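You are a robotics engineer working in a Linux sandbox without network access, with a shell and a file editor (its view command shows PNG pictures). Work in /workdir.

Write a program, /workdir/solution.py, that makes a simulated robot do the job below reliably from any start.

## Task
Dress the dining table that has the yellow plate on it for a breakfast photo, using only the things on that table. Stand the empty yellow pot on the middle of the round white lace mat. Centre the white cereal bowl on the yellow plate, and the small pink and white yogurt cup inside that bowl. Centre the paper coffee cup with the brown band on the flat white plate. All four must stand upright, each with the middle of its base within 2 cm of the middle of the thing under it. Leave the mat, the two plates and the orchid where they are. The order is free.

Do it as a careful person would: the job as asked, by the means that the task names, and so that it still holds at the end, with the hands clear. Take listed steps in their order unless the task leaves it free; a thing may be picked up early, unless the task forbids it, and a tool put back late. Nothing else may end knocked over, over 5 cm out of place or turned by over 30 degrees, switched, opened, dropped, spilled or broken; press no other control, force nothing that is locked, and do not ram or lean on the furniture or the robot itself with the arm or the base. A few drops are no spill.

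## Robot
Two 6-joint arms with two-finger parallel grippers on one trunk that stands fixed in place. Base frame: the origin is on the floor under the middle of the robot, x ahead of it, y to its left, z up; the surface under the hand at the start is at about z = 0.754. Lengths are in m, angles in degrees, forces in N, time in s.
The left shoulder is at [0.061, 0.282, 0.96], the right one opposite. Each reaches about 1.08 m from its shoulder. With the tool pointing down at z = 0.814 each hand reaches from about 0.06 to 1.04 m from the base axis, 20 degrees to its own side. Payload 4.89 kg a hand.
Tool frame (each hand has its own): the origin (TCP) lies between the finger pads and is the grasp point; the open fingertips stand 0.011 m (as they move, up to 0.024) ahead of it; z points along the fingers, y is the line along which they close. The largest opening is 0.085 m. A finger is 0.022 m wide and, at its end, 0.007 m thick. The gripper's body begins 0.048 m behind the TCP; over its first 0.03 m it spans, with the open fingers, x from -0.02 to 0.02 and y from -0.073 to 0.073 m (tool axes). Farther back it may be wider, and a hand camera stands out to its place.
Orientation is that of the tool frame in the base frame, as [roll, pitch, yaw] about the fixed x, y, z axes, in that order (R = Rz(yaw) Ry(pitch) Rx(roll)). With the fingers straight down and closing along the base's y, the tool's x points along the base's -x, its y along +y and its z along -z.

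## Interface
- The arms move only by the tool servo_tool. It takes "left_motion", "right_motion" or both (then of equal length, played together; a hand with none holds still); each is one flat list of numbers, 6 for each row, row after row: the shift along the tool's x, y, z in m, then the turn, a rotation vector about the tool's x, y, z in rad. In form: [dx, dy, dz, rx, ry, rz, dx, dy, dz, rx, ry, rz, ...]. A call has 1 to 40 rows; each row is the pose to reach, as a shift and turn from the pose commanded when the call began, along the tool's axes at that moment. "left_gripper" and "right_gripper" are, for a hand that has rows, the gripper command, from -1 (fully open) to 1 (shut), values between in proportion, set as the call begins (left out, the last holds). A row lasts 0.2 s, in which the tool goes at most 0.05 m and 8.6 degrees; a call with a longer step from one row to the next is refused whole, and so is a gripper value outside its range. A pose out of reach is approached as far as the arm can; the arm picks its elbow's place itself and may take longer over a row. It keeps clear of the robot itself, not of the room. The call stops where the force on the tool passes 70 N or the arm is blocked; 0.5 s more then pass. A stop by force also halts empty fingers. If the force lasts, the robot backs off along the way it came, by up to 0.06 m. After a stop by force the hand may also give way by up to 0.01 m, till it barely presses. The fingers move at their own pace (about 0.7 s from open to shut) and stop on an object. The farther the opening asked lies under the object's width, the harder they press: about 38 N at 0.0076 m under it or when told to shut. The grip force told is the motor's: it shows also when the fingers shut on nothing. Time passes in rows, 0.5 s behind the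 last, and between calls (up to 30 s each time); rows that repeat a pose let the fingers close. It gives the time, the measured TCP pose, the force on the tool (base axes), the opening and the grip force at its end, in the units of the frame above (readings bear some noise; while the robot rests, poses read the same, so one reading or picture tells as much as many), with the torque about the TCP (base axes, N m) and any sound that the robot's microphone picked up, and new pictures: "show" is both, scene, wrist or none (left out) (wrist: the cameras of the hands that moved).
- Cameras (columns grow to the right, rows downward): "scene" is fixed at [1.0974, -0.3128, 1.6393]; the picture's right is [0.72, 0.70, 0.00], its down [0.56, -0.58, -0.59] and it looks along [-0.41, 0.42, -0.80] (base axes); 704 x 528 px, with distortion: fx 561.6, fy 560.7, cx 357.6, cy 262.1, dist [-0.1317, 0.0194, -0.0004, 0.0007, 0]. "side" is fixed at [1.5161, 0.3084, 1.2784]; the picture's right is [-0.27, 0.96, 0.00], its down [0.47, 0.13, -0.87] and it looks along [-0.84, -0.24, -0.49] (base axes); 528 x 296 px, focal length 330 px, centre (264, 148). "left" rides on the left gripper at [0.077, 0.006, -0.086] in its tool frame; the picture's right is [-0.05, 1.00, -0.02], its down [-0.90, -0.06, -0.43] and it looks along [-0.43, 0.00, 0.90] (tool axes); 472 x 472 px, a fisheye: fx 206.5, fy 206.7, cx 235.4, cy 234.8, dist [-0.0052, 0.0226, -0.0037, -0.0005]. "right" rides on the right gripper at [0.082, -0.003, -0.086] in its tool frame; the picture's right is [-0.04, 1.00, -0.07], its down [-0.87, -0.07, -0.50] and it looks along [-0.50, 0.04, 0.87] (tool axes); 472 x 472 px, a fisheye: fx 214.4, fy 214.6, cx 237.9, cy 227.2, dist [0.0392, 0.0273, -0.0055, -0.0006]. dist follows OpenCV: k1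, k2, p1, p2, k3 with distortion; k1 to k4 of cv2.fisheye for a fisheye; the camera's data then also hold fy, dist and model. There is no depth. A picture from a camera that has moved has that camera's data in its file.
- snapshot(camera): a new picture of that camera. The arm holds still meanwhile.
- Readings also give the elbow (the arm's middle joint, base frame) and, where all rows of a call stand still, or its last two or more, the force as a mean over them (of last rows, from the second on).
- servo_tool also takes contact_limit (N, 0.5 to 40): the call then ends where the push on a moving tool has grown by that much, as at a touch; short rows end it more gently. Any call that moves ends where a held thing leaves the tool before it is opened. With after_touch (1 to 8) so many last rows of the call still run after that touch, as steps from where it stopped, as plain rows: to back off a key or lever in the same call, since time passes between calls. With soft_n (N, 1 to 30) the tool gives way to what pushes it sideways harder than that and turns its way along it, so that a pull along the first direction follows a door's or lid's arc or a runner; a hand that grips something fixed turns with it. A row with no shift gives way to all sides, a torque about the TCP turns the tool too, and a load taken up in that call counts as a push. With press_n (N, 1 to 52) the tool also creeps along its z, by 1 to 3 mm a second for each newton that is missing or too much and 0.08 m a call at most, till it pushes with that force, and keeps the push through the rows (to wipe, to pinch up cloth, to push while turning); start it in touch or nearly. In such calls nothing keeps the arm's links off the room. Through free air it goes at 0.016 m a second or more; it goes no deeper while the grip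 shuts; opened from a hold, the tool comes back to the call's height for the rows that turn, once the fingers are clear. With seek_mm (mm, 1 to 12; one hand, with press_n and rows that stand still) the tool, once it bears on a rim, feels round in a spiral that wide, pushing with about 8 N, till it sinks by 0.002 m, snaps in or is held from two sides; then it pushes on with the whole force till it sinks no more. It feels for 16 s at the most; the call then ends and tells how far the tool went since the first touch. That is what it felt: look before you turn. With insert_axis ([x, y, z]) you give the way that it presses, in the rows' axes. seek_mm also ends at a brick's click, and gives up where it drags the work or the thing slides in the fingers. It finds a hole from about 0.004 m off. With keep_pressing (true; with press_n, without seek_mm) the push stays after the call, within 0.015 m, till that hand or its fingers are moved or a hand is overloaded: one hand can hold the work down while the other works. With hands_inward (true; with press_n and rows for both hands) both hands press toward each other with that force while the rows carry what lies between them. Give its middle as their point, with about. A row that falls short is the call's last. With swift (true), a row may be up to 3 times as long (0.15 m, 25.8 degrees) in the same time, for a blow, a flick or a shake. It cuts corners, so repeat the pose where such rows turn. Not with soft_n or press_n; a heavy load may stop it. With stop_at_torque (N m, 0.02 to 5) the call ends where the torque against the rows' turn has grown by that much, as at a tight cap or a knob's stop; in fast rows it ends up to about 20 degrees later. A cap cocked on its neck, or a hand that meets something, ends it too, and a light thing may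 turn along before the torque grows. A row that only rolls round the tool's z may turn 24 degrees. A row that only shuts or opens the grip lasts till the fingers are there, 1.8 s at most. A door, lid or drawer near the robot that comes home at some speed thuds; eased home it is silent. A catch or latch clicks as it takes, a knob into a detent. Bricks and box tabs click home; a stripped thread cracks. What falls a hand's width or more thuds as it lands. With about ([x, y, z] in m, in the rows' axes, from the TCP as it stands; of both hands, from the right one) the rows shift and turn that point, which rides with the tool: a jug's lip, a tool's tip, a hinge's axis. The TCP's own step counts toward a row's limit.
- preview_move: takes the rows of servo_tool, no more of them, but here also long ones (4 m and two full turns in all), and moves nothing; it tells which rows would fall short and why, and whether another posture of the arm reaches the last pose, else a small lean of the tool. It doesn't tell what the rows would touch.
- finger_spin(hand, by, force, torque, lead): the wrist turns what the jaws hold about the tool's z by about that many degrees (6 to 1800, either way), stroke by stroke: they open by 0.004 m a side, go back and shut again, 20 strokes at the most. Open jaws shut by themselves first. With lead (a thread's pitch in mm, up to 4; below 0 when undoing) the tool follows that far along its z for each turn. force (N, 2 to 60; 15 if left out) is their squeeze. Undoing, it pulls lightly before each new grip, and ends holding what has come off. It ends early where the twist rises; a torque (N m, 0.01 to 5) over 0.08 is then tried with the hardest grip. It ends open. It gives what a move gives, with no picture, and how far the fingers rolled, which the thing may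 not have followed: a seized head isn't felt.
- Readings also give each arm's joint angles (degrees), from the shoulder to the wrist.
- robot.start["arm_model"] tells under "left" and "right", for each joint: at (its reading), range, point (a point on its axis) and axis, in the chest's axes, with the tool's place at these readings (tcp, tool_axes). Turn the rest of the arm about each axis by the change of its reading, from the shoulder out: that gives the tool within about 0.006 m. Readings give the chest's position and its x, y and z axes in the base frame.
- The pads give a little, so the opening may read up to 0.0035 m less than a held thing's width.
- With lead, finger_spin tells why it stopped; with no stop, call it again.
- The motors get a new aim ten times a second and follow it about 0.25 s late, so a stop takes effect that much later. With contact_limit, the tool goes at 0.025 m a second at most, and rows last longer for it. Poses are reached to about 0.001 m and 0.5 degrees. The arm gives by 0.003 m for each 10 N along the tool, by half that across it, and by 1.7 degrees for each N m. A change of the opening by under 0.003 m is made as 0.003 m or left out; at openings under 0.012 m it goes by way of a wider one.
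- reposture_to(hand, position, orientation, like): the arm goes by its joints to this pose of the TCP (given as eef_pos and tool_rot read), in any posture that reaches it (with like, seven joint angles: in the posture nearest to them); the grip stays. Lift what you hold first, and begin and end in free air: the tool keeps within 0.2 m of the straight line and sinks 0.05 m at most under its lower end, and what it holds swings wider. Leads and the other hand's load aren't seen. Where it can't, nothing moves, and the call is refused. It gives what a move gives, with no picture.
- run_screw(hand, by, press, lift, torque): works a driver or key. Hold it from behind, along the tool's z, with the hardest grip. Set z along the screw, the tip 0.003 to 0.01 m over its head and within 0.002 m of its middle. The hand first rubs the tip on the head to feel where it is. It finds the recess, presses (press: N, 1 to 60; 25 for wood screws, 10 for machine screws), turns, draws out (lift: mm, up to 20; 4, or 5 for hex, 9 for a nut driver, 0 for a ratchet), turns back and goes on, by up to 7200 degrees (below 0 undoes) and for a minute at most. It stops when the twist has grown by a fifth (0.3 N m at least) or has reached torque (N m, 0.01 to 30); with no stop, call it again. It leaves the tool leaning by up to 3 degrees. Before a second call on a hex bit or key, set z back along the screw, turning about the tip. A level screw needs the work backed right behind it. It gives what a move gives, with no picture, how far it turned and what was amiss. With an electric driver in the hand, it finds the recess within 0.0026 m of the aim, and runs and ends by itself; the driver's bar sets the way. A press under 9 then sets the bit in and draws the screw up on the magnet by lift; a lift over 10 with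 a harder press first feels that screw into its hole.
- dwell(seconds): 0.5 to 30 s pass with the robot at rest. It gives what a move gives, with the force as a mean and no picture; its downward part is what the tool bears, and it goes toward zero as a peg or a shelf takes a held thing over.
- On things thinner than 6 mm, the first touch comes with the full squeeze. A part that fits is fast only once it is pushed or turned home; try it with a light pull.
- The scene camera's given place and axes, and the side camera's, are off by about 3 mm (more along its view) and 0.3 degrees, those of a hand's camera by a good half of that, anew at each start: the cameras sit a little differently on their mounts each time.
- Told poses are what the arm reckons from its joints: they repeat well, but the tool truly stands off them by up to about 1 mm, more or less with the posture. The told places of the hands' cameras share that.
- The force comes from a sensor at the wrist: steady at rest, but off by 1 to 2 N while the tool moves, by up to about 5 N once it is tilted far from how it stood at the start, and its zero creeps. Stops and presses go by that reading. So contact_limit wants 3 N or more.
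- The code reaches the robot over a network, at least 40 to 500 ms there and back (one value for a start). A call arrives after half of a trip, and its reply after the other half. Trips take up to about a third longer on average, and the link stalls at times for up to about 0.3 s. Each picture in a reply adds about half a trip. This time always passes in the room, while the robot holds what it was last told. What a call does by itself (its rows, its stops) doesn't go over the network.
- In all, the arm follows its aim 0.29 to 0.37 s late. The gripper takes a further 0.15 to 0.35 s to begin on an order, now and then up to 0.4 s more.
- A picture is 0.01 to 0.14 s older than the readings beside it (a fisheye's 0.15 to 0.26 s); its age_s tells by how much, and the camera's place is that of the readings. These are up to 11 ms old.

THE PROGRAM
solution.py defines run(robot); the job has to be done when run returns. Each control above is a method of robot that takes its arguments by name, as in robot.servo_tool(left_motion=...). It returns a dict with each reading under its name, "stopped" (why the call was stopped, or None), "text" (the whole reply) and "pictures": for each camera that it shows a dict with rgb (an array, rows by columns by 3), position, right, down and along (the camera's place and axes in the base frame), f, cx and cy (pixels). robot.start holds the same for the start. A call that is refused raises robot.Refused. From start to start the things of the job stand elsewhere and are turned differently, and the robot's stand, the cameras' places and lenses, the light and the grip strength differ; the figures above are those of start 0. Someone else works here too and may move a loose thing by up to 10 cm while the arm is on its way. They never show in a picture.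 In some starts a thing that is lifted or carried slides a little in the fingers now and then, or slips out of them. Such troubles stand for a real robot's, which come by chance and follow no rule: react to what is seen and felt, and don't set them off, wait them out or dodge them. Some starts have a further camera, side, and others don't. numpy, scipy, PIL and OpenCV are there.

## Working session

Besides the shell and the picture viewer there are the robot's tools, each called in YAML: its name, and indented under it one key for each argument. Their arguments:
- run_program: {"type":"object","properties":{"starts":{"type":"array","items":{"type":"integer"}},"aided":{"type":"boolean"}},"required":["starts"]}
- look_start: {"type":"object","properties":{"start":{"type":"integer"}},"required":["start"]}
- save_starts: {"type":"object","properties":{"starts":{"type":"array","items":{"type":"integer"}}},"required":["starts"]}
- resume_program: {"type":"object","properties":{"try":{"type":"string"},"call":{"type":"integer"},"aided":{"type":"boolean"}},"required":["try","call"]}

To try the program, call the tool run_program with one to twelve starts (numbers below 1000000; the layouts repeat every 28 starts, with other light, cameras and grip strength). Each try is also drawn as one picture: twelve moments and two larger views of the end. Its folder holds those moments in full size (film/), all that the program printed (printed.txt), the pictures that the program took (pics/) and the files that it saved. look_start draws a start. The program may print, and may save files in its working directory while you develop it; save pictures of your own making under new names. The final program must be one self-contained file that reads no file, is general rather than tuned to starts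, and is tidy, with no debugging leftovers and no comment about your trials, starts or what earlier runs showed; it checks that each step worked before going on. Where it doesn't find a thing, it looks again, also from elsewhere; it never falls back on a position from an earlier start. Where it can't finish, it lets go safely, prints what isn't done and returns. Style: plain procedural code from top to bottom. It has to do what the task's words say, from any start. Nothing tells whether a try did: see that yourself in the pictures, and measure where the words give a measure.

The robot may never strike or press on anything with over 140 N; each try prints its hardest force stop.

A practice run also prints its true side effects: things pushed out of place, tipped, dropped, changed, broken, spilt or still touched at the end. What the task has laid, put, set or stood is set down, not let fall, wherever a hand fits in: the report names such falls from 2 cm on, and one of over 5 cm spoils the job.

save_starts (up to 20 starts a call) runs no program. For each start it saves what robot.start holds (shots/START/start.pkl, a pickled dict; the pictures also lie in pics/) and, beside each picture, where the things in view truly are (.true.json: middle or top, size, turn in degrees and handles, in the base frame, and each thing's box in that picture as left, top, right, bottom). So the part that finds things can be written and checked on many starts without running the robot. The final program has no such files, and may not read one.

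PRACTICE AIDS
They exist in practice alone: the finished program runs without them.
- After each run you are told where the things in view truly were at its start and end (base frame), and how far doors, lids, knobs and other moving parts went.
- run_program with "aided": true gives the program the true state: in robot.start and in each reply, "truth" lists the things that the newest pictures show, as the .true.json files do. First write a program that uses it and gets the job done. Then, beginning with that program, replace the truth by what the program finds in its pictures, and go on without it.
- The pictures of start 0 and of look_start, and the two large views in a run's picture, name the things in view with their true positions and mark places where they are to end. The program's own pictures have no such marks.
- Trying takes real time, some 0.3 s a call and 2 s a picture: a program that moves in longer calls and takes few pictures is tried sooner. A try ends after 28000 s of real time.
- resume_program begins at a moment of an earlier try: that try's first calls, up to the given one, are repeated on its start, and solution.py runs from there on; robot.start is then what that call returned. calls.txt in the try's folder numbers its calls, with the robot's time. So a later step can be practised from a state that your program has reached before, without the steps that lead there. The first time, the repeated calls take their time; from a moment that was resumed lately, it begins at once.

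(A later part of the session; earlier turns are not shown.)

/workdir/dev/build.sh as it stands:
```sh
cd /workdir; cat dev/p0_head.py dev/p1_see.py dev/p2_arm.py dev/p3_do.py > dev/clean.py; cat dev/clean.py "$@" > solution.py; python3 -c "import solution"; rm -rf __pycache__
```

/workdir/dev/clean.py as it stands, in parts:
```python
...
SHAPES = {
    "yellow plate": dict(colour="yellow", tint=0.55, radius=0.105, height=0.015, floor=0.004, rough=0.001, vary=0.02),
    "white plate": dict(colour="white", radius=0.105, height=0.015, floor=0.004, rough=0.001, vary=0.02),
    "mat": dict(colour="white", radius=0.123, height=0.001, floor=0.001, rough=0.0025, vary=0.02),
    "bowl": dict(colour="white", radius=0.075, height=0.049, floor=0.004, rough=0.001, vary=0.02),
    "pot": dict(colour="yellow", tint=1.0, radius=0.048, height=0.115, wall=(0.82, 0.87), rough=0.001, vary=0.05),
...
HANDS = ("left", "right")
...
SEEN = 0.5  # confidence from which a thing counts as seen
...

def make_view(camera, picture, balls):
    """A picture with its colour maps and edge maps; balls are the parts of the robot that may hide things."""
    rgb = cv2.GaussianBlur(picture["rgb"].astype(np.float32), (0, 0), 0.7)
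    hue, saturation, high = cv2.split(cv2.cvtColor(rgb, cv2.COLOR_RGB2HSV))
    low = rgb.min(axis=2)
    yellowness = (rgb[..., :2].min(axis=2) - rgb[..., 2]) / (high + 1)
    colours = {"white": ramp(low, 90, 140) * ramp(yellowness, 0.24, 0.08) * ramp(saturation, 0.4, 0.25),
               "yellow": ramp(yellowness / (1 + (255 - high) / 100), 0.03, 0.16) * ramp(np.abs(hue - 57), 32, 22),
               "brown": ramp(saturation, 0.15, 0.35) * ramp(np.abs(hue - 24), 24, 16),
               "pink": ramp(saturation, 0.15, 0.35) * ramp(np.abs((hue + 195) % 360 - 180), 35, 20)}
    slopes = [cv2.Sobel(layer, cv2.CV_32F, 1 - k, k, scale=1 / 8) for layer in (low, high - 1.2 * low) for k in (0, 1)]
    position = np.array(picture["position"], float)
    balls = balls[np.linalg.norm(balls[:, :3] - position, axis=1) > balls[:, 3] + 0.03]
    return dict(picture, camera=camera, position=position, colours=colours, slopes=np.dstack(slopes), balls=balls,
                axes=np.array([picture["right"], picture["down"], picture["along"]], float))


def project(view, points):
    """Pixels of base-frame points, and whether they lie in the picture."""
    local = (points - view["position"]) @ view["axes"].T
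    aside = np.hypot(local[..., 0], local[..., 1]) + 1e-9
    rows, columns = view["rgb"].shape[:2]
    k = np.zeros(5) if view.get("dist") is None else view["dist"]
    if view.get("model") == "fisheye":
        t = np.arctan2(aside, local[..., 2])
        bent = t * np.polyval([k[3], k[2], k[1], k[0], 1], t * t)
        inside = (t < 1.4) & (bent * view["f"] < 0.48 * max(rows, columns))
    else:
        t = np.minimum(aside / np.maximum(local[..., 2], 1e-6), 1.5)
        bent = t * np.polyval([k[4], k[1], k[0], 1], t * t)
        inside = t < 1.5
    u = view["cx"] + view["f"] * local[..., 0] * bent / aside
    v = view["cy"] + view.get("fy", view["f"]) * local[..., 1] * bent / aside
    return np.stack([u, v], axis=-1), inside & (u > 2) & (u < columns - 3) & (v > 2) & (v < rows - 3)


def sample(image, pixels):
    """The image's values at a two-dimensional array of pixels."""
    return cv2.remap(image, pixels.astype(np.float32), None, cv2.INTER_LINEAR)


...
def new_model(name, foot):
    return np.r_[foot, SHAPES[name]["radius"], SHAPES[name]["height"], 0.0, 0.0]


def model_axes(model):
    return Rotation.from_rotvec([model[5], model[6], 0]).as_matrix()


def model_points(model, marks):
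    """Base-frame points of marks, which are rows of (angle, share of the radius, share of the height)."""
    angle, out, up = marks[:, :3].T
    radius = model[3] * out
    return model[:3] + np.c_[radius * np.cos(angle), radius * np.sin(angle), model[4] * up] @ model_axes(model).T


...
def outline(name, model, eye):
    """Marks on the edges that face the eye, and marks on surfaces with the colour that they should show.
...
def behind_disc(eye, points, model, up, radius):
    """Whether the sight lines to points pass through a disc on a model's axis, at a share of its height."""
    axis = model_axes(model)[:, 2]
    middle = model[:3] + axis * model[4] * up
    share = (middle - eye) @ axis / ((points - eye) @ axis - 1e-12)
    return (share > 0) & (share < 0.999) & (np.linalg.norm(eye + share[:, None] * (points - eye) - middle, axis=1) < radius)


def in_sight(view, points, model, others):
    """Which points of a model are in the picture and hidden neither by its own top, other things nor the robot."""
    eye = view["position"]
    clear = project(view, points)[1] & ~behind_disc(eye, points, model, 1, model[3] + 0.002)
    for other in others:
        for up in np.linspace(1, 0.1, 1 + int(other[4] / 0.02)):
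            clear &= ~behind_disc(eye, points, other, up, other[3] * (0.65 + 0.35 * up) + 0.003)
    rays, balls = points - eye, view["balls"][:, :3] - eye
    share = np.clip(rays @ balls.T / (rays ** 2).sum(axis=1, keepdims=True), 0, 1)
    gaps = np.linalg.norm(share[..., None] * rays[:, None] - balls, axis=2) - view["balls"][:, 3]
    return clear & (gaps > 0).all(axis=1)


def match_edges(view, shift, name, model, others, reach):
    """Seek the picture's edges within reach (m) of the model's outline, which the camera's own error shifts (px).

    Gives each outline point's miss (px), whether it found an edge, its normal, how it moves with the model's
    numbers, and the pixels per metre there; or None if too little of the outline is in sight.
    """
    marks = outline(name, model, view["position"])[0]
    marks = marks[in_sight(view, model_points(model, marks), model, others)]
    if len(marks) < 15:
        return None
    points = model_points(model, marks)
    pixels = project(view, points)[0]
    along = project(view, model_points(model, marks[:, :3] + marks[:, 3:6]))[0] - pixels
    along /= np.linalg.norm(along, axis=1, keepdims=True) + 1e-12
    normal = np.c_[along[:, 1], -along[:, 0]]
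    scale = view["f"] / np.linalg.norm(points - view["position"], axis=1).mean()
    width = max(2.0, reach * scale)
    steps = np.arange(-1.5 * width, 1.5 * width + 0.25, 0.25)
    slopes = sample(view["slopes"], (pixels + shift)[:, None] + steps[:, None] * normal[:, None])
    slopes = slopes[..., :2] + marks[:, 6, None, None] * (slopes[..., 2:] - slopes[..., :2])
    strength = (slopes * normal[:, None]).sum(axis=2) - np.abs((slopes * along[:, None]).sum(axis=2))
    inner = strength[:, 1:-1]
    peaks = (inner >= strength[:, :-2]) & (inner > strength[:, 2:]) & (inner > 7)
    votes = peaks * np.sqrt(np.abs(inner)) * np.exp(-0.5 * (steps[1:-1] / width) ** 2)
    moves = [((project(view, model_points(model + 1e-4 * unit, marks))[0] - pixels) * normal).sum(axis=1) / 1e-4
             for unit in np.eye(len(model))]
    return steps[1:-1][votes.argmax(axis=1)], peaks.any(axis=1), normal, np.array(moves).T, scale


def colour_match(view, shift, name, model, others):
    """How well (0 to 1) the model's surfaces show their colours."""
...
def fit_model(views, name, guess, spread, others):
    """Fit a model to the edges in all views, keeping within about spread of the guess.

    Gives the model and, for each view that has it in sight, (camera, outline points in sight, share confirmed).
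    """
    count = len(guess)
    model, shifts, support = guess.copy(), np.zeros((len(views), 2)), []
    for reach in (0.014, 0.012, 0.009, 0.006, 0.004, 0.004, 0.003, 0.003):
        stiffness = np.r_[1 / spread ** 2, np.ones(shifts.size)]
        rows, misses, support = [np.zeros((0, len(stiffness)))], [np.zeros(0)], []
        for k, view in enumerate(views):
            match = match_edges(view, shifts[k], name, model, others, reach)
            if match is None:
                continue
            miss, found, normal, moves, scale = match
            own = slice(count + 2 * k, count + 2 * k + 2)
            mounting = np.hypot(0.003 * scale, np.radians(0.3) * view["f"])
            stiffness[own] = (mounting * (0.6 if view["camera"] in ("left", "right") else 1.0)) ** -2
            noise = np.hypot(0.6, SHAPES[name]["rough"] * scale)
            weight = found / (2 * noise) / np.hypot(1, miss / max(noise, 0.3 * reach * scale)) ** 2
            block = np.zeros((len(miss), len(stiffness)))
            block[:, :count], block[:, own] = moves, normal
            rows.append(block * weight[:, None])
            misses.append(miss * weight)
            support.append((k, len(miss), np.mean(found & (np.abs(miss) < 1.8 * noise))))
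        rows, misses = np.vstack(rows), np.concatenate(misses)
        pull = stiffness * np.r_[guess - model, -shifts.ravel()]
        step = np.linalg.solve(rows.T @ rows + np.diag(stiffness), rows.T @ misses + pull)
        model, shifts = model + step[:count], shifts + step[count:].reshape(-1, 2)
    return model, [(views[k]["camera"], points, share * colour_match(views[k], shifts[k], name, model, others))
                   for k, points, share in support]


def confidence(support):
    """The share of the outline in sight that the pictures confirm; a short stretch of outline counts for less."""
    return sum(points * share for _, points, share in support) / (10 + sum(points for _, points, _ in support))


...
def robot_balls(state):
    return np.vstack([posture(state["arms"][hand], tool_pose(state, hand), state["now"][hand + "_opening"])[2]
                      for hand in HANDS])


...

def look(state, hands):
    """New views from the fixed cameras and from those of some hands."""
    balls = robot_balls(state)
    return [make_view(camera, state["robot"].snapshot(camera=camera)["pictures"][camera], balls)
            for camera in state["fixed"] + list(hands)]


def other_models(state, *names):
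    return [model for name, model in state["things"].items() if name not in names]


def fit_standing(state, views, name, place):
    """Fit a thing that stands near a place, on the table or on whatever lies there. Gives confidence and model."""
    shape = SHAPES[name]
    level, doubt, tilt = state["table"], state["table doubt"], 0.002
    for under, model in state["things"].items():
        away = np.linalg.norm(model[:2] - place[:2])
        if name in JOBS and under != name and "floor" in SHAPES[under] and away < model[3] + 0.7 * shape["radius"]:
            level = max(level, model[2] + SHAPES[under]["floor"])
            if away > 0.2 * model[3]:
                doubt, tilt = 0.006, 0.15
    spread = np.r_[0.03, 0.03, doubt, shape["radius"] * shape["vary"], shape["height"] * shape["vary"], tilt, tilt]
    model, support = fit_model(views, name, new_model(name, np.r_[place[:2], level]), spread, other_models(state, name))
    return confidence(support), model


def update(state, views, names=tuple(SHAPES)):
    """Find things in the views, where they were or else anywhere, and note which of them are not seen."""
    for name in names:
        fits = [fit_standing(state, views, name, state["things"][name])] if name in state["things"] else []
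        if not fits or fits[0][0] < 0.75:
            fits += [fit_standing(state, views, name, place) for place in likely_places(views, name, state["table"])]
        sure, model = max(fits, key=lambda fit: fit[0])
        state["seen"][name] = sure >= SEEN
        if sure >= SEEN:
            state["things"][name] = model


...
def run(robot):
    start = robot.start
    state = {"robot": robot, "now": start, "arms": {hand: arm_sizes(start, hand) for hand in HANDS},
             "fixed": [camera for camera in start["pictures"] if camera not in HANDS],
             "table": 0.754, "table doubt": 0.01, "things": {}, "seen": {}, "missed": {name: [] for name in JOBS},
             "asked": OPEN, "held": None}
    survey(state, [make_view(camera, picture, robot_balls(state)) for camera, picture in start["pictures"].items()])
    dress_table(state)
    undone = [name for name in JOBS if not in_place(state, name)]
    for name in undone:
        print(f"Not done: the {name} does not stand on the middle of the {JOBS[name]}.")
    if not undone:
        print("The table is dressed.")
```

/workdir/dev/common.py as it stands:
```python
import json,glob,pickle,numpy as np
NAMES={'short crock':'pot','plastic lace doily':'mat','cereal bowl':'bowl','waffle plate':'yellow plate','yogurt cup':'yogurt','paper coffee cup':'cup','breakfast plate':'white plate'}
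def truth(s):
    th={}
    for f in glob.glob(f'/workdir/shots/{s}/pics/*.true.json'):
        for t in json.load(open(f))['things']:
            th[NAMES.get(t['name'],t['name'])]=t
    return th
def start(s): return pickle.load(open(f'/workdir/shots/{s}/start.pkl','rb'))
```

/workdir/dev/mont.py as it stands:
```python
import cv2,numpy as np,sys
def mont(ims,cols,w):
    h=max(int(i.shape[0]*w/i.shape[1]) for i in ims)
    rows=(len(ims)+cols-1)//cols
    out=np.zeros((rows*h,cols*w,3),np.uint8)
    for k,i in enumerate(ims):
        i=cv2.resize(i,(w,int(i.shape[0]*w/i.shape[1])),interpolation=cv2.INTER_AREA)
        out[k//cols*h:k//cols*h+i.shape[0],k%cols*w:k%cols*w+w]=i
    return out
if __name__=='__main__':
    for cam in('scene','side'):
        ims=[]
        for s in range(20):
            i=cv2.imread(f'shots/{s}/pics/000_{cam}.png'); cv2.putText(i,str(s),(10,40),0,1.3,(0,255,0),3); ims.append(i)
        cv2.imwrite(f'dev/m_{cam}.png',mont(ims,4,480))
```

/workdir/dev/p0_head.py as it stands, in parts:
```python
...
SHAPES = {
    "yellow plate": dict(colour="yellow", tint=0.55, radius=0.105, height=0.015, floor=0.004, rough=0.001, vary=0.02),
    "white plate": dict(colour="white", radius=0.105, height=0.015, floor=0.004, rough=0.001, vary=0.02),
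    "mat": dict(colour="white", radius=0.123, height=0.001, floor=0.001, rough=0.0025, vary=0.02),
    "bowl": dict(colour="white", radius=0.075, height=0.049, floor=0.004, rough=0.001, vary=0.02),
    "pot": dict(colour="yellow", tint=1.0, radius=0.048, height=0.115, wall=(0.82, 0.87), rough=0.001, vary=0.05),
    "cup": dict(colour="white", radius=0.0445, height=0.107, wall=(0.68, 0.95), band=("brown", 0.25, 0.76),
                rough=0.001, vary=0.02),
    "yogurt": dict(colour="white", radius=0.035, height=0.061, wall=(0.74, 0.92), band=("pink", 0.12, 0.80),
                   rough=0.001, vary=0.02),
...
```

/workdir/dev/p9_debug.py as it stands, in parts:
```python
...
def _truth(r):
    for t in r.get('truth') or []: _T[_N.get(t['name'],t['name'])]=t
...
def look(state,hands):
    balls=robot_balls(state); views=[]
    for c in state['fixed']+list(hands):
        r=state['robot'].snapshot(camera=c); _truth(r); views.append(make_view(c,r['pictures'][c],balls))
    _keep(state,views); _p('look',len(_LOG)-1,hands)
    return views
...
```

```bash
cd /workdir; cat >> dev/common.py <<'E'
import cv2
def load(run): return pickle.load(open(glob.glob(f'/workdir/runs/{run}/log.pkl')[0],'rb'))
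def views_of(e,M):
    b=M.robot_balls(e['state'])
    return [M.make_view(c,dict(p,rgb=cv2.imdecode(p['png'],1)),b) for c,p in e['pics'].items()]
def crop(M,v,n,m,others=(),size=300,draw=True,pad=1.5):
    c,ok=M.project(v,(m[:3]+M.model_axes(m)[:,2]*m[4]/2)[None]); c=c[0]
    w=pad*np.hypot(2*m[3],m[4])*v['f']/np.linalg.norm(m[:3]-v['position']); k=size/w
    i=cv2.warpAffine(v['rgb'][...,::-1],np.array([[k,0,size/2-k*c[0]],[0,k,size/2-k*c[1]]]),(size,size),flags=cv2.INTER_CUBIC)
    if draw:
        P=M.model_points(m,M.outline(n,m,v['position'])[0]); vis=M.in_sight(v,P,m,others)
        for p in M.project(v,P[vis])[0]: cv2.circle(i,tuple(np.round((p-c)*k+size/2).astype(int).tolist()),1,(0,200,0),-1)
    cv2.putText(i,v['camera'],(3,14),0,.5,(255,255,0),1)
    return i
E
cat > dev/show.py <<'E'
import sys; sys.path.insert(0,'dev')
from common import *
from mont import mont
import clean as M
L=load(sys.argv[1]); ims=[]
for a in sys.argv[2:]:
    k,n=a.split(':'); e=L[int(k)]; V=views_of(e,M); t=e['truth'].get(n)
    st=e['state']; p=np.array(t['centre']) if t else st['things'][n][:3]
    q,m=M.fit_standing(st,V,n,p)[:2]; o=M.other_models(st,n)
    print(a,round(q,2),m.round(3),t and (t['centre'],t['tilt']),[(x[0] if isinstance(x[0],str) else x[0]['camera'],x[1],round(float(x[2]),2)) for x in M.fit_model(V,n,m,np.ones(7)*1e-3,o)[1]])
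    ims+=[crop(M,v,n,m,o,size=230) for v in V]
cv2.imwrite('dev/v.png',mont(ims,6,230))
E
grep -A1 '^look' runs/007_start30/trace.txt | grep -v '^--' | paste - - | sed -n '12,14p;25,30p' | cut -c1-220; python3 dev/show.py 007_start30 12:yogurt 26:yogurt 27:yogurt 24:cup 25:cup
```

```text
look 12 ['left']	    yell:0.91(-1,1,0) whit:0.92(-1,1,0) mat:0.80(-3,2,2) bowl:0.94(-0,1,-0) pot:0.68(-1,0,3) cup:0.89(-4,-1,1) yogu:0.60(-0,-0,-0)
look 13 ['right']	    yell:0.93(-6,-1,-1) whit:0.92(-6,-1,0) mat:0.81(-5,1,2) bowl:0.94(-3,1,-1) pot:0.74(-6,-1,1) cup:0.88(-6,0,1) yogu:0.50(-6,1,-2)
look 14 ['right']	    yell:0.92(-3,1,1) whit:0.92(-6,-1,0) mat:0.82(-6,0,2) bowl:0.94(-3,2,0) pot:0.75(-6,-0,1) cup:0.88(-4,-0,1) yogu:0.51(-5,2,-0)
look 25 ('left', 'right')	    yell:0.94(-3,1,0) whit:0.95(-4,-0,-0) mat:0.81(-4,0,2) bowl:0.93(-3,2,-1) pot:0.73(-2,0,2) cup:0.79(-2,1,0) yogu?:0.39(-5,2,-1)
look 26 ['left']	** look_from ['yogurt']
look 27 ['left']	** look_from ['yogurt']
look 28 ['left']	** look_from ['yogurt']
look 29 ['right']	** look_from ['yogurt']
look 30 ['left']	** look_from ['yogurt']
12:yogurt 0.6 [ 0.811  0.156  0.762  0.035  0.061  0.    -0.   ] ([0.812, 0.156, 0.792], 0) [('scene', 48, 0.85), ('side', 62, 0.4), ('left', 48, 0.73)]
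26:yogurt 0.43 [ 0.811  0.157  0.761  0.035  0.061  0.    -0.   ] ([0.812, 0.156, 0.792], 0) [('scene', 48, 0.79), ('side', 64, 0.22), ('left', 56, 0.45)]
27:yogurt 0.45 [ 0.811  0.156  0.762  0.035  0.061 -0.    -0.   ] ([0.812, 0.156, 0.792], 0) [('scene', 48, 0.85), ('side', 62, 0.27), ('left', 58, 0.4)]
24:cup 0.66 [ 0.669 -0.04   0.759  0.045  0.107 -0.     0.   ] ([0.671, -0.038, 0.811], 0) [('scene', 88, 0.61), ('side', 92, 0.8), ('right', 64, 0.6)]
25:cup 0.79 [ 0.669 -0.037  0.758  0.045  0.107 -0.     0.   ] ([0.671, -0.038, 0.811], 0) [('scene', 92, 0.63), ('side', 92, 0.83), ('left', 92, 0.99), ('right', 92, 0.79)]
```

View /workdir/dev/v.png

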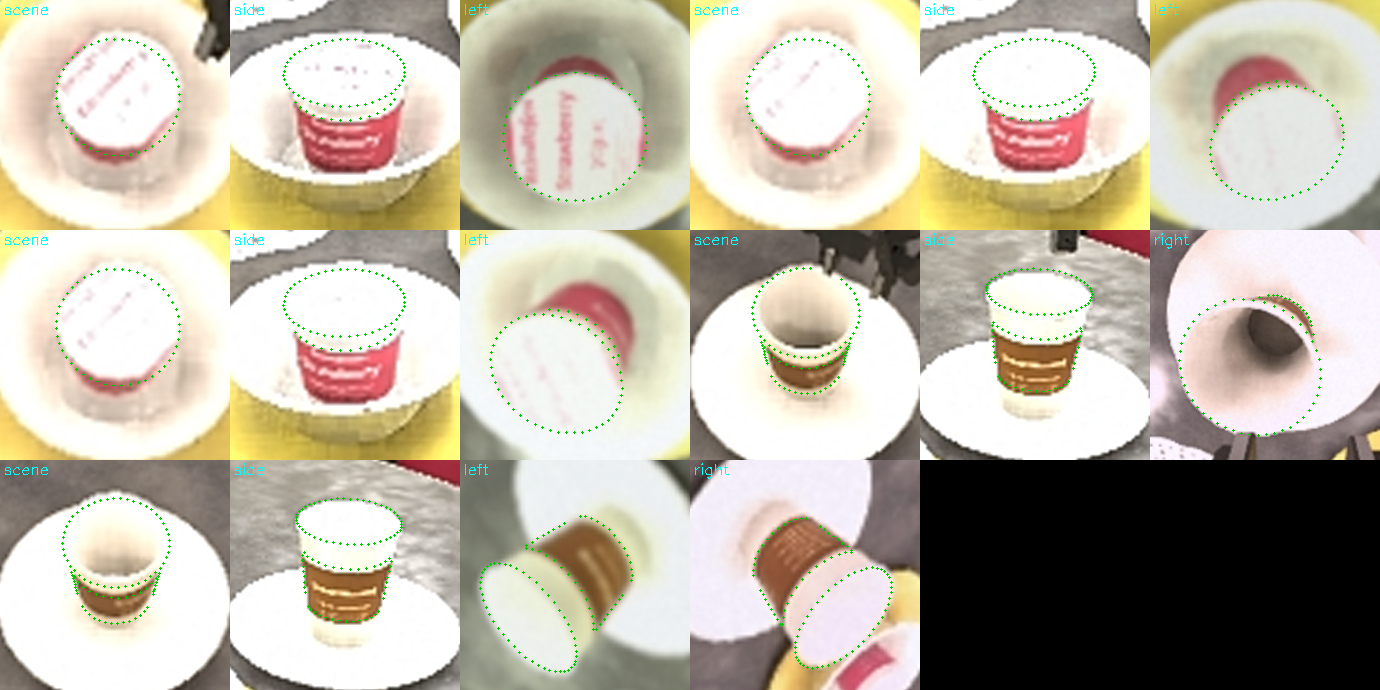

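```bash
cd /workdir; python3 - <<'E'
s=open('dev/p1_see.py').read()
def rep(a,b):
    global s
    assert s.count(a)==1,a
    s=s.replace(a,b)
rep('''    for other in others:
        for up in np.linspace(1, 0.1, 1 + int(other[4] / 0.02)):
            clear &= ~behind_disc(eye, points, other, up, other[3] * (0.65 + 0.35 * up) + 0.003)
''','''    for other in others:
        if np.linalg.norm(model[:2] - other[:2]) < other[3] - model[3]:
            clear &= behind_disc(eye, points, other, 1, other[3] - 0.006) | ~behind_disc(eye, points, other, 1, np.inf)
            continue
        for up in np.linspace(1, 0.1, 1 + int(other[4] / 0.02)):
            clear &= ~behind_disc(eye, points, other, up, other[3] * (0.7 + 0.3 * up) + 0.003)
''')
rep('''nor the robot."""''','''nor the robot.

    A thing that stands inside another shows through that one's mouth.
    """''')
rep('''    Gives each outline point's miss (px), whether it found an edge, its normal, how it moves with the model's
    numbers, and the pixels per metre there; or None if too little of the outline is in sight.''','''    Gives for each outline point its miss (px), whether it found an edge, whether it lies white on white, its normal
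    and how it moves with the model's numbers, and then the pixels per metre; or None if too little is in sight.''')
rep('''    return steps[1:-1][votes.argmax(axis=1)], peaks.any(axis=1), normal, np.array(moves).T, scale''',
'''    blank = sample(view["colours"]["white"], (pixels + shift + 2 * normal * [[[1]], [[-1]]])).min(axis=0) > 0.5
    return steps[1:-1][votes.argmax(axis=1)], peaks.any(axis=1), blank, normal, np.array(moves).T, scale''')
rep('miss, found, normal, moves, scale = match','miss, found, blank, normal, moves, scale = match')
rep('''            support.append((k, len(miss), np.mean(found & (np.abs(miss) < 1.8 * noise))))''',
'''            confirmed = found & (np.abs(miss) < 1.8 * noise)
            excused = 0.7 * np.sum(blank & ~confirmed) if "band" in SHAPES[name] else 0
            support.append((k, len(miss) - excused, confirmed.sum()))''')
rep('''    return model, [(views[k]["camera"], points, share * colour_match(views[k], shifts[k], name, model, others))
                   for k, points, share in support]''','''    return model, [(views[k], points, confirmed / points * colour_match(views[k], shifts[k], name, model, others), shifts[k])
                   for k, points, confirmed in support]''')
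rep('(camera, outline points in sight, share confirmed)','(view, outline points, share confirmed, camera\'s shift)')
rep('''sum(points * share for _, points, share in support) / (10 + sum(points for _, points, _ in support))''','''sum(points * share for _, points, share, _ in support) / (10 + sum(points for _, points, _, _ in support))''')
rep('def make_view(camera, picture, balls):','def make_view(camera, picture, balls, aim):')
rep('''balls are the parts of the robot that may hide things."""''','''
    balls are the parts of the robot that may hide things; aim is the known error of the camera's mounting (px).
    """''')
rep('edge maps; \n','edge maps.\n\n')
rep('''                axes=np.array([picture''','''                aim=aim, axes=np.array([picture''')
rep('u = view["cx"] +','u = view["cx"] + view["aim"][0] +'); rep('v = view["cy"] +','v = view["cy"] + view["aim"][1] +')
open('dev/p1_see.py','w').write(s)
s=open('dev/p3_do.py').read()
rep('''def look(state, hands):
    """New views from the fixed cameras and from those of some hands."""
    balls = robot_balls(state)
    return [make_view(camera, state["robot"].snapshot(camera=camera)["pictures"][camera], balls)
            for camera in state["fixed"] + list(hands)]
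''','''def make_views(state, pictures):
    return [make_view(camera, picture, robot_balls(state), np.median(state["aims"].get(camera) or [[0, 0]], axis=0))
            for camera, picture in pictures.items()]


def look(state, hands):
    """New views from the fixed cameras and from those of some hands."""
    cameras = list(state["aims"]) + list(hands)
    return make_views(state, {camera: state["robot"].snapshot(camera=camera)["pictures"][camera] for camera in cameras})
''')
rep(''' Gives confidence and model."""''','"""')
rep('''    model, support = fit_model(views, name, new_model(name, np.r_[place[:2], level]), spread, other_models(state, name))
    return confidence(support), model
''','''    return fit_model(views, name, new_model(name, np.r_[place[:2], level]), spread, other_models(state, name))


def learn_aims(state, support):
    """Where a hand's camera saw a thing well, note how far the fixed cameras were off."""
    good = [(view, shift) for view, points, share, shift in support if points > 40 and share > 0.8]
    if any(view["camera"] in HANDS for view, _ in good):
        for view, shift in good:
            if view["camera"] not in HANDS:
                state["aims"][view["camera"]].append(view["aim"] + shift)
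''')
rep('fits[0][0] < 0.75','confidence(fits[0][1]) < 0.75')
rep('''        sure, model = max(fits, key=lambda fit: fit[0])
        state["seen"][name] = sure >= SEEN
        if sure >= SEEN:
            state["things"][name] = model
''','''        model, support = max(fits, key=lambda fit: confidence(fit[1]))
        state["seen"][name] = confidence(support) >= SEEN
        if state["seen"][name]:
            state["things"][name] = model
            learn_aims(state, support)
''')
rep('''"fixed": [camera for camera in start["pictures"] if camera not in HANDS]''','''"aims": {camera: [] for camera in start["pictures"] if camera not in HANDS}''')
rep('''[make_view(camera, picture, robot_balls(state)) for camera, picture in start["pictures"].items()])''','make_views(state, start["pictures"]))')
open('dev/p3_do.py','w').write(s)
s=open('dev/p9_debug.py').read()
rep('''    balls=robot_balls(state); views=[]
    for c in state['fixed']+list(hands):
        r=state['robot'].snapshot(camera=c); _truth(r); views.append(make_view(c,r['pictures'][c],balls))
''','''    pics={}
    for c in list(state['aims'])+list(hands):
        r=state['robot'].snapshot(camera=c); _truth(r); pics[c]=r['pictures'][c]
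    views=make_views(state,pics)
''')
rep('[:1200]','[:700]')
open('dev/p9_debug.py','w').write(s)
s=open('dev/common.py').read()
rep('''    b=M.robot_balls(e['state'])
    return [M.make_view(c,dict(p,rgb=cv2.imdecode(p['png'],1)),b) for c,p in e['pics'].items()]''','''    e['state'].setdefault('aims',{'scene':[],'side':[]})
    return M.make_views(e['state'],{c:dict(p,rgb=cv2.imdecode(p['png'],1)) for c,p in e['pics'].items()})''')
open('dev/common.py','w').write(s)
s=open('dev/show.py').read()
rep('q,m=M.fit_standing(st,V,n,p)[:2]','m,sup=M.fit_standing(st,V,n,p); q=M.confidence(sup)')
rep('M.fit_model(V,n,m,np.ones(7)*1e-3,o)[1]','sup')
open('dev/show.py','w').write(s)
E
sh dev/build.sh dev/p9_debug.py
cat > dev/t_shape.py <<'E'
import sys; sys.path.insert(0,'dev')
from common import *
import clean as M
np.set_printoptions(precision=3,suppress=True,linewidth=150)
D=[]
for run in glob.glob('runs/007*'):
    for e in load(run[5:])[:26]:
        D.append((e,[v for v in views_of(e,M) if v['camera'] in M.HANDS]))
def true_model(n,t):
    m=M.new_model(n,np.r_[t['centre'][:2],t['foot_top_z'][0]])
    if n=='pot': m[3:5]=t['size'][0]/2,t['size'][2]
    return m
for n,sh in M.SHAPES.items():
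  extra=np.zeros(2)
  for it in range(3):
    A=[];B=[]
    for e,V in D:
        t=e['truth'][n]
        if t['tilt']>0: continue
        m=true_model(n,t); m[3:5]+=extra; o=[true_model(k,e['truth'][k]) for k in M.SHAPES if k!=n]
        for v in V:
            if np.linalg.norm(v['position']-m[:3])>.5: continue
            r=M.match_edges(v,np.zeros(2),n,m,o,.004)
            if r is None: continue
            miss,found,blank,normal,moves,scale=r
            marks=M.outline(n,m,v['position'])[0]; vis=M.in_sight(v,M.model_points(m,marks),m,o)
            J=[moves[:,3],moves[:,4]]
            for key,i in(('wall',0),('wall',1),('band',1),('band',2)):
                if key not in sh: J.append(miss*0); continue
                old=sh[key]; l=list(old); l[i]+=1e-5; sh[key]=tuple(l); m2=M.outline(n,m,v['position'])[0]; sh[key]=old
                J.append(((M.project(v,M.model_points(m,m2[vis]))[0]-M.project(v,M.model_points(m,marks[vis]))[0])*normal).sum(1)/1e-5)
            w=found/(1+(miss/scale/.002)**2)**.5/scale
            A.append(np.array(J).T*w[:,None]);B.append(miss*w)
    x=np.linalg.lstsq(np.vstack(A),np.concatenate(B),rcond=None)[0]; extra+=x[:2]
    if 'wall' in sh: sh['wall']=tuple((np.array(sh['wall'])+x[2:4]).round(3).tolist())
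    if 'band' in sh: sh['band']=(sh['band'][0],*(np.array(sh['band'][1:])+x[4:]).round(3).tolist())
  print(n,'dr,dh mm',extra*1000,sh.get('wall'),sh.get('band'))
E
OMP_NUM_THREADS=1 python3 dev/t_shape.py
```

```text
yellow plate dr,dh mm [ 0.129 -3.508] None None
white plate dr,dh mm [ 0.02  -2.714] None None
mat dr,dh mm [ 2.304 -0.643] None None
bowl dr,dh mm [ 0.122 -2.109] None None
pot dr,dh mm [-0.467 -1.926] (0.838, 0.943) None
cup dr,dh mm [0.28  1.337] (0.617, 0.971) ('brown', 0.185, 0.737)
yogurt dr,dh mm [-0.195  0.148] (0.741, 0.931) ('pink', 0.165, 0.813)
```

```bash
cd /workdir; sed -i 's/height=0.015/height=0.014/; s/radius=0.123/radius=0.1245/; s/height=0.049/height=0.048/; s/wall=(0.82, 0.87)/wall=(0.84, 0.93)/; s/height=0.107, wall=(0.68, 0.95), band=("brown", 0.25, 0.76)/height=0.108, wall=(0.63, 0.97), band=("brown", 0.2, 0.745)/; s/wall=(0.74, 0.92), band=("pink", 0.12, 0.80)/wall=(0.74, 0.93), band=("pink", 0.16, 0.81)/' dev/p0_head.py; sh dev/build.sh dev/p9_debug.py
```

```text
(no output)
```

run_program:
  starts: [2,3,5,6,7,8,9,10,11,12,13,14]
  aided: true

```text
start 2: the program ran to its end; ended at 275 s after 190 calls; force stops 0; side effects: none; picture: runs/008_start2/film.png
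truly, at the start (base frame, m): short crock middle [0.807, -0.26, 0.807], turned -177.0 degrees; plastic lace doily middle [0.969, -0.108, 0.753], turned -177.0 degrees; cereal bowl middle [1.057, 0.152, 0.778], turned -177.0 degrees; waffle plate middle [0.813, 0.156, 0.761], turned -177.0 degrees; yogurt cup middle [0.93, 0.318, 0.784], turned -177.0 degrees; paper coffee cup middle [0.605, -0.249, 0.807], turned -177.0 degrees; breakfast plate middle [0.672, -0.038, 0.761], turned -177.0 degrees
truly, at the end (base frame, m): short crock middle [0.968, -0.108, 0.808], turned -175.0 degrees; plastic lace doily middle [0.969, -0.108, 0.753], turned -177.0 degrees; cereal bowl middle [0.812, 0.156, 0.781], turned -179.0 degrees; waffle plate middle [0.813, 0.156, 0.761], turned -177.0 degrees; yogurt cup middle [0.811, 0.156, 0.792], turned -178.0 degrees; paper coffee cup middle [0.672, -0.035, 0.811], turned -177.0 degrees; breakfast plate middle [0.672, -0.038, 0.761], turned -177.0 degrees
The table is dressed.
bowl l (150, 0, 0) | yogurt l (90, -10, 0) | yogurt l (270, 10, 180) | yogurt l (60, -10, 0) | pot r (255, 20, 180) | look 22 pot moved [-0.074  0.031] | pot r (255, 20, 180) | cup r (105, 0, 0) | cpu 31

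start 3: the program ran to its end; ended at 159 s after 133 calls; force stops 0; side effects: none; picture: runs/008_start3/film.png
truly, at the start (base frame, m): short crock middle [0.769, -0.282, 0.816], turned -180.0 degrees; plastic lace doily middle [0.937, -0.136, 0.76], turned -180.0 degrees; cereal bowl middle [1.035, 0.119, 0.785], turned -180.0 degrees; waffle plate middle [0.792, 0.134, 0.768], turned -180.0 degrees; yogurt cup middle [0.916, 0.291, 0.791], turned -180.0 degrees; paper coffee cup middle [0.567, -0.263, 0.814], turned -180.0 degrees; breakfast plate middle [0.643, -0.054, 0.768], turned -180.0 degrees
truly, at the end (base frame, m): short crock middle [0.938, -0.137, 0.817], turned -174.0 degrees; plastic lace doily middle [0.937, -0.136, 0.76], turned -180.0 degrees; cereal bowl middle [0.792, 0.134, 0.789], turned 178.0 degrees; waffle plate middle [0.792, 0.134, 0.768], turned -180.0 degrees; yogurt cup middle [0.793, 0.134, 0.799], turned 180.0 degrees; paper coffee cup middle [0.643, -0.054, 0.818], turned 179.0 degrees; breakfast plate middle [0.643, -0.054, 0.768], turned -180.0 degrees
The table is dressed.
bowl l (150, 0, 0) | yogurt l (90, -10, 0) | pot r (240, 10, 180) | cup r (105, 0, 0) | cpu 18

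start 5: the program ran to its end; ended at 199 s after 146 calls; force stops 0; side effects: none; picture: runs/008_start5/film.png
truly, at the start (base frame, m): short crock middle [0.763, 0.275, 0.808], turned -137.0 degrees; plastic lace doily middle [0.788, 0.496, 0.748], turned -137.0 degrees; cereal bowl middle [0.688, 0.751, 0.772], turned -137.0 degrees; waffle plate middle [0.499, 0.596, 0.756], turned -137.0 degrees; yogurt cup middle [0.484, 0.796, 0.779], turned -137.0 degrees; paper coffee cup middle [0.602, 0.153, 0.802], turned -137.0 degrees; breakfast plate middle [0.517, 0.357, 0.756], turned -137.0 degrees
truly, at the end (base frame, m): short crock middle [0.788, 0.495, 0.809], turned -133.0 degrees; plastic lace doily middle [0.789, 0.495, 0.748], turned -137.0 degrees; cereal bowl middle [0.499, 0.597, 0.776], turned -135.0 degrees; waffle plate middle [0.499, 0.596, 0.756], turned -137.0 degrees; yogurt cup middle [0.501, 0.597, 0.786], turned -138.0 degrees; paper coffee cup middle [0.519, 0.359, 0.806], turned -143.0 degrees; breakfast plate middle [0.517, 0.357, 0.756], turned -137.0 degrees
The table is dressed.
bowl l (315, 0, 180) | yogurt l (300, -10, 180) | pot l (105, 0, 0) | look 14 pot moved [-0.044 -0.062] | pot l (105, 0, 0) | cup r (300, 10, 180) | cpu 29

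start 6: the program ran to its end; ended at 190 s after 135 calls; force stops 0; side effects: none; picture: runs/008_start6/film.png
truly, at the start (base frame, m): short crock middle [0.753, -0.257, 0.816], turned -177.0 degrees; plastic lace doily middle [0.914, -0.104, 0.762], turned -177.0 degrees; cereal bowl middle [1.002, 0.155, 0.787], turned -177.0 degrees; waffle plate middle [0.758, 0.159, 0.77], turned -177.0 degrees; yogurt cup middle [0.875, 0.321, 0.793], turned -177.0 degrees; paper coffee cup middle [0.551, -0.247, 0.816], turned -177.0 degrees; breakfast plate middle [0.617, -0.036, 0.77], turned -177.0 degrees
truly, at the end (base frame, m): short crock middle [0.914, -0.105, 0.817], turned -174.0 degrees; plastic lace doily middle [0.914, -0.104, 0.762], turned -177.0 degrees; cereal bowl middle [0.759, 0.159, 0.791], turned 178.0 degrees; waffle plate middle [0.758, 0.159, 0.77], turned -177.0 degrees; yogurt cup middle [0.759, 0.16, 0.801], turned -178.0 degrees; paper coffee cup middle [0.618, -0.035, 0.82], turned -177.0 degrees; breakfast plate middle [0.617, -0.036, 0.77], turned -177.0 degrees
The table is dressed.
bowl l (195, 0, 180) | yogurt l (90, -10, 0) | pot r (255, 10, 180) | look 18 off cup:0.91(-10,-1,-2) | cup l (60, 0, 0) | cpu 19

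start 7: the program ran to its end; ended at 181 s after 134 calls; force stops 0; side effects: left yogurt broken; picture: runs/008_start7/film.png
truly, at the start (base frame, m): short crock middle [0.79, -0.284, 0.814], turned -180.0 degrees; plastic lace doily middle [0.958, -0.139, 0.76], turned -180.0 degrees; cereal bowl middle [1.057, 0.116, 0.784], turned -180.0 degrees; waffle plate middle [0.813, 0.131, 0.767], turned -180.0 degrees; yogurt cup middle [0.938, 0.288, 0.79], turned -180.0 degrees; paper coffee cup middle [0.588, -0.265, 0.814], turned -180.0 degrees; breakfast plate middle [0.664, -0.057, 0.767], turned -180.0 degrees
truly, at the end (base frame, m): short crock middle [0.958, -0.139, 0.815], turned 177.0 degrees; plastic lace doily middle [0.958, -0.139, 0.76], turned -180.0 degrees; cereal bowl middle [0.815, 0.131, 0.788], turned 173.0 degrees; waffle plate middle [0.813, 0.131, 0.767], turned -180.0 degrees; yogurt cup middle [0.815, 0.132, 0.798], turned 180.0 degrees; paper coffee cup middle [0.664, -0.057, 0.818], turned -172.0 degrees; breakfast plate middle [0.664, -0.057, 0.767], turned -180.0 degrees
The table is dressed.
bowl l (150, 0, 0) | look 1 off cup:0.91(-8,-1,-4) | look 2 off cup:0.91(-9,-1,-4) | look 3 off cup:-1.00(-9,-1,-4) | look 4 off cup:0.91(-9,-1,-4) | look 5 off cup:0.92(-9,-1,-4) | look 6 off cup:0.90(-9,-1,-4) | yogurt l (75, -10, 0) | look 8 off cup:0.92(-9,-1,-4) | look 9 off cup:-1.00(-9,-1,-4) | look 10 off cup:0.90(-9,-1,-4) | look 11 off cup:0.92(-9,-2,-4) | look 12 off cup:0.92(-9,-1,-4) | pot r (225, 10, 180) | look 16 off cup:0.81(-20,-7,-4) | look 16 cup moved [-0.019 -0.007] | look 17 off cup:0.91(-9,-1,-4) | look 17 cup moved [0.011 0.006] | look 18 off cup:0.88(-9,-1,-4) | cup r (105, 0, 0) |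 cpu 22

start 8: the program ran to its end; ended at 192 s after 147 calls; force stops 0; side effects: none; picture: runs/008_start8/film.png
truly, at the start (base frame, m): short crock middle [0.804, -0.232, 0.819], turned -177.0 degrees; plastic lace doily middle [0.963, -0.078, 0.765], turned -177.0 degrees; cereal bowl middle [1.048, 0.183, 0.789], turned -177.0 degrees; waffle plate middle [0.804, 0.184, 0.772], turned -177.0 degrees; yogurt cup middle [0.92, 0.347, 0.796], turned -177.0 degrees; paper coffee cup middle [0.601, -0.223, 0.819], turned -177.0 degrees; breakfast plate middle [0.666, -0.012, 0.772], turned -177.0 degrees
truly, at the end (base frame, m): short crock middle [0.963, -0.078, 0.82], turned -179.0 degrees; plastic lace doily middle [0.963, -0.078, 0.765], turned -177.0 degrees; cereal bowl middle [0.806, 0.183, 0.793], turned -177.0 degrees; waffle plate middle [0.805, 0.184, 0.772], turned -177.0 degrees; yogurt cup middle [0.805, 0.183, 0.804], turned -177.0 degrees; paper coffee cup middle [0.667, -0.011, 0.823], turned -172.0 degrees; breakfast plate middle [0.666, -0.012, 0.772], turned -177.0 degrees
The table is dressed.
bowl l (165, 0, 0) | look 2 off cup:0.88(-7,-5,-4) | look 3 off cup:-1.00(-7,-5,-4) | look 4 off cup:0.89(-7,-4,-4) | look 5 off cup:0.88(-7,-4,-4) | yogurt l (90, -10, 0) | look 8 yogurt moved [ 0.036 -0.053] | yogurt l (90, -20, 0) | pot r (255, 20, 180) | cup r (105, 0, 0) | cpu 23

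start 9: the program ran to its end; ended at 186 s after 146 calls; force stops 0; side effects: none; picture: runs/008_start9/film.png
truly, at the start (base frame, m): short crock middle [0.776, -0.156, 0.813], turned -173.0 degrees; plastic lace doily middle [0.926, 0.007, 0.758], turned -173.0 degrees; cereal bowl middle [0.996, 0.272, 0.782], turned -173.0 degrees; waffle plate middle [0.752, 0.259, 0.765], turned -173.0 degrees; yogurt cup middle [0.858, 0.429, 0.789], turned -173.0 degrees; paper coffee cup middle [0.573, -0.159, 0.812], turned -173.0 degrees; breakfast plate middle [0.625, 0.056, 0.765], turned -173.0 degrees
truly, at the end (base frame, m): short crock middle [0.928, 0.007, 0.814], turned -172.0 degrees; plastic lace doily middle [0.927, 0.008, 0.758], turned -173.0 degrees; cereal bowl middle [0.753, 0.26, 0.786], turned -170.0 degrees; waffle plate middle [0.752, 0.259, 0.765], turned -173.0 degrees; yogurt cup middle [0.754, 0.259, 0.797], turned -174.0 degrees; paper coffee cup middle [0.627, 0.056, 0.816], turned -174.0 degrees; breakfast plate middle [0.625, 0.056, 0.765], turned -173.0 degrees
The table is dressed.
bowl l (210, 0, 180) | yogurt l (270, 0, 180) | pot l (105, -20, 0) | look 14 pot moved [ 0.095 -0.02 ] | pot r (255, 20, 180) | cup r (120, 0, 0) | cpu 22

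start 10: the program ran to its end; ended at 246 s after 146 calls; force stops 0; side effects: none; picture: runs/008_start10/film.png
truly, at the start (base frame, m): short crock middle [0.829, -0.165, 0.816], turned -175.0 degrees; plastic lace doily middle [0.983, -0.005, 0.759], turned -175.0 degrees; cereal bowl middle [1.06, 0.258, 0.784], turned -175.0 degrees; waffle plate middle [0.816, 0.251, 0.767], turned -175.0 degrees; yogurt cup middle [0.926, 0.418, 0.79], turned -175.0 degrees; paper coffee cup middle [0.626, -0.163, 0.813], turned -175.0 degrees; breakfast plate middle [0.684, 0.051, 0.767], turned -175.0 degrees
truly, at the end (base frame, m): short crock middle [0.982, -0.004, 0.817], turned 155.0 degrees; plastic lace doily middle [0.983, -0.005, 0.759], turned -175.0 degrees; cereal bowl middle [0.816, 0.251, 0.788], turned -179.0 degrees; waffle plate middle [0.816, 0.251, 0.767], turned -175.0 degrees; yogurt cup middle [0.816, 0.251, 0.798], turned -175.0 degrees; paper coffee cup middle [0.683, 0.051, 0.817], turned -177.0 degrees; breakfast plate middle [0.684, 0.051, 0.767], turned -175.0 degrees
The table is dressed.
bowl l (195, 0, 180) | yogurt l (90, -10, 0) | pot r (150, -30, 0) | look 14 pot moved [-0.065  0.029] | pot r (300, 30, 180) | cup r (120, 0, 0) | cpu 22

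start 11: the program ran to its end; ended at 219 s after 131 calls; force stops 0; side effects: none; picture: runs/008_start11/film.png
truly, at the start (base frame, m): short crock middle [0.777, 0.286, 0.824], turned -142.0 degrees; plastic lace doily middle [0.819, 0.504, 0.764], turned -142.0 degrees; cereal bowl middle [0.74, 0.767, 0.788], turned -142.0 degrees; waffle plate middle [0.539, 0.628, 0.771], turned -142.0 degrees; yogurt cup middle [0.54, 0.828, 0.794], turned -142.0 degrees; paper coffee cup middle [0.606, 0.177, 0.817], turned -142.0 degrees; breakfast plate middle [0.538, 0.388, 0.771], turned -142.0 degrees
truly, at the end (base frame, m): short crock middle [0.819, 0.504, 0.825], turned -136.0 degrees; plastic lace doily middle [0.819, 0.503, 0.764], turned -142.0 degrees; cereal bowl middle [0.538, 0.627, 0.792], turned -146.0 degrees; waffle plate middle [0.539, 0.628, 0.771], turned -142.0 degrees; yogurt cup middle [0.537, 0.628, 0.802], turned -141.0 degrees; paper coffee cup middle [0.536, 0.387, 0.821], turned -145.0 degrees; breakfast plate middle [0.538, 0.388, 0.771], turned -142.0 degrees
The table is dressed.
bowl l (300, 0, 180) | yogurt l (135, 0, 0) | pot l (105, 0, 0) | cup l (300, 0, 180) | cpu 21

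start 12: the program ran to its end; ended at 210 s after 134 calls; force stops 0; side effects: left yogurt broken; picture: runs/008_start12/film.png
truly, at the start (base frame, m): short crock middle [0.757, -0.31, 0.804], turned 179.0 degrees; plastic lace doily middle [0.928, -0.169, 0.749], turned 179.0 degrees; cereal bowl middle [1.034, 0.084, 0.774], turned 179.0 degrees; waffle plate middle [0.791, 0.104, 0.757], turned 179.0 degrees; yogurt cup middle [0.919, 0.258, 0.78], turned 179.0 degrees; paper coffee cup middle [0.556, -0.286, 0.803], turned 179.0 degrees; breakfast plate middle [0.637, -0.08, 0.757], turned 179.0 degrees
truly, at the end (base frame, m): short crock middle [0.929, -0.169, 0.805], turned 178.0 degrees; plastic lace doily middle [0.928, -0.169, 0.749], turned 179.0 degrees; cereal bowl middle [0.792, 0.103, 0.778], turned 177.0 degrees; waffle plate middle [0.791, 0.104, 0.757], turned 179.0 degrees; yogurt cup middle [0.792, 0.102, 0.788], turned 178.0 degrees; paper coffee cup middle [0.638, -0.08, 0.807], turned -177.0 degrees; breakfast plate middle [0.637, -0.08, 0.757], turned 179.0 degrees
The table is dressed.
bowl l (150, 0, 0) | yogurt l (75, -10, 0) | pot r (255, 10, 180) | cup l (75, 0, 0) | cpu 17

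start 13: the program ran to its end; ended at 183 s after 144 calls; force stops 0; side effects: none; picture: runs/008_start13/film.png
truly, at the start (base frame, m): short crock middle [0.763, 0.348, 0.825], turned -139.0 degrees; plastic lace doily middle [0.795, 0.567, 0.763], turned -139.0 degrees; cereal bowl middle [0.703, 0.825, 0.788], turned -139.0 degrees; waffle plate middle [0.509, 0.677, 0.771], turned -139.0 degrees; yogurt cup middle [0.501, 0.877, 0.794], turned -139.0 degrees; paper coffee cup middle [0.597, 0.231, 0.817], turned -139.0 degrees; breakfast plate middle [0.519, 0.438, 0.771], turned -139.0 degrees
truly, at the end (base frame, m): short crock middle [0.795, 0.566, 0.826], turned -136.0 degrees; plastic lace doily middle [0.795, 0.567, 0.763], turned -139.0 degrees; cereal bowl middle [0.509, 0.677, 0.792], turned -143.0 degrees; waffle plate middle [0.509, 0.677, 0.771], turned -139.0 degrees; yogurt cup middle [0.51, 0.677, 0.802], turned -138.0 degrees; paper coffee cup middle [0.52, 0.437, 0.821], turned -137.0 degrees; breakfast plate middle [0.519, 0.438, 0.771], turned -139.0 degrees
The table is dressed.
bowl l (300, 0, 180) | look 2 bowl moved [-0.038  0.08 ] | bowl l (300, 0, 180) | yogurt l (135, 10, 0) | pot l (105, 0, 0) | cup l (285, -10, 180) | cpu 24

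start 14: the program ran to its end; ended at 294 s after 207 calls; force stops 0; side effects: left yogurt broken; picture: runs/008_start14/film.png
truly, at the start (base frame, m): short crock middle [0.806, 0.275, 0.817], turned -139.0 degrees; plastic lace doily middle [0.838, 0.495, 0.763], turned -139.0 degrees; cereal bowl middle [0.746, 0.753, 0.787], turned -139.0 degrees; waffle plate middle [0.552, 0.605, 0.77], turned -139.0 degrees; yogurt cup middle [0.544, 0.805, 0.794], turned -139.0 degrees; paper coffee cup middle [0.64, 0.158, 0.817], turned -139.0 degrees; breakfast plate middle [0.562, 0.365, 0.77], turned -139.0 degrees
truly, at the end (base frame, m): short crock middle [0.838, 0.494, 0.818], turned -135.0 degrees; plastic lace doily middle [0.838, 0.495, 0.763], turned -139.0 degrees; cereal bowl middle [0.552, 0.606, 0.791], turned -145.0 degrees; waffle plate middle [0.552, 0.605, 0.77], turned -139.0 degrees; yogurt cup middle [0.552, 0.605, 0.801], turned -135.0 degrees; paper coffee cup middle [0.563, 0.367, 0.821], turned -134.0 degrees; breakfast plate middle [0.562, 0.365, 0.77], turned -139.0 degrees
The table is dressed.
bowl l (300, 0, 180) | yogurt l (135, 0, 0) | look 11 off pot:0.77(-285,303,7) | look 11 pot moved [-0.286  0.307] | look 12 pot moved [ 0.285 -0.307] | yogurt l (135, 0, 0) | look 17 off pot:0.77(-285,303,7) | look 17 pot moved [-0.286  0.307] | look 18 pot moved [ 0.286 -0.306] | yogurt l (135, 0, 0) | pot l (105, 0, 0) | cup l (285, 0, 180) | cpu 34
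```

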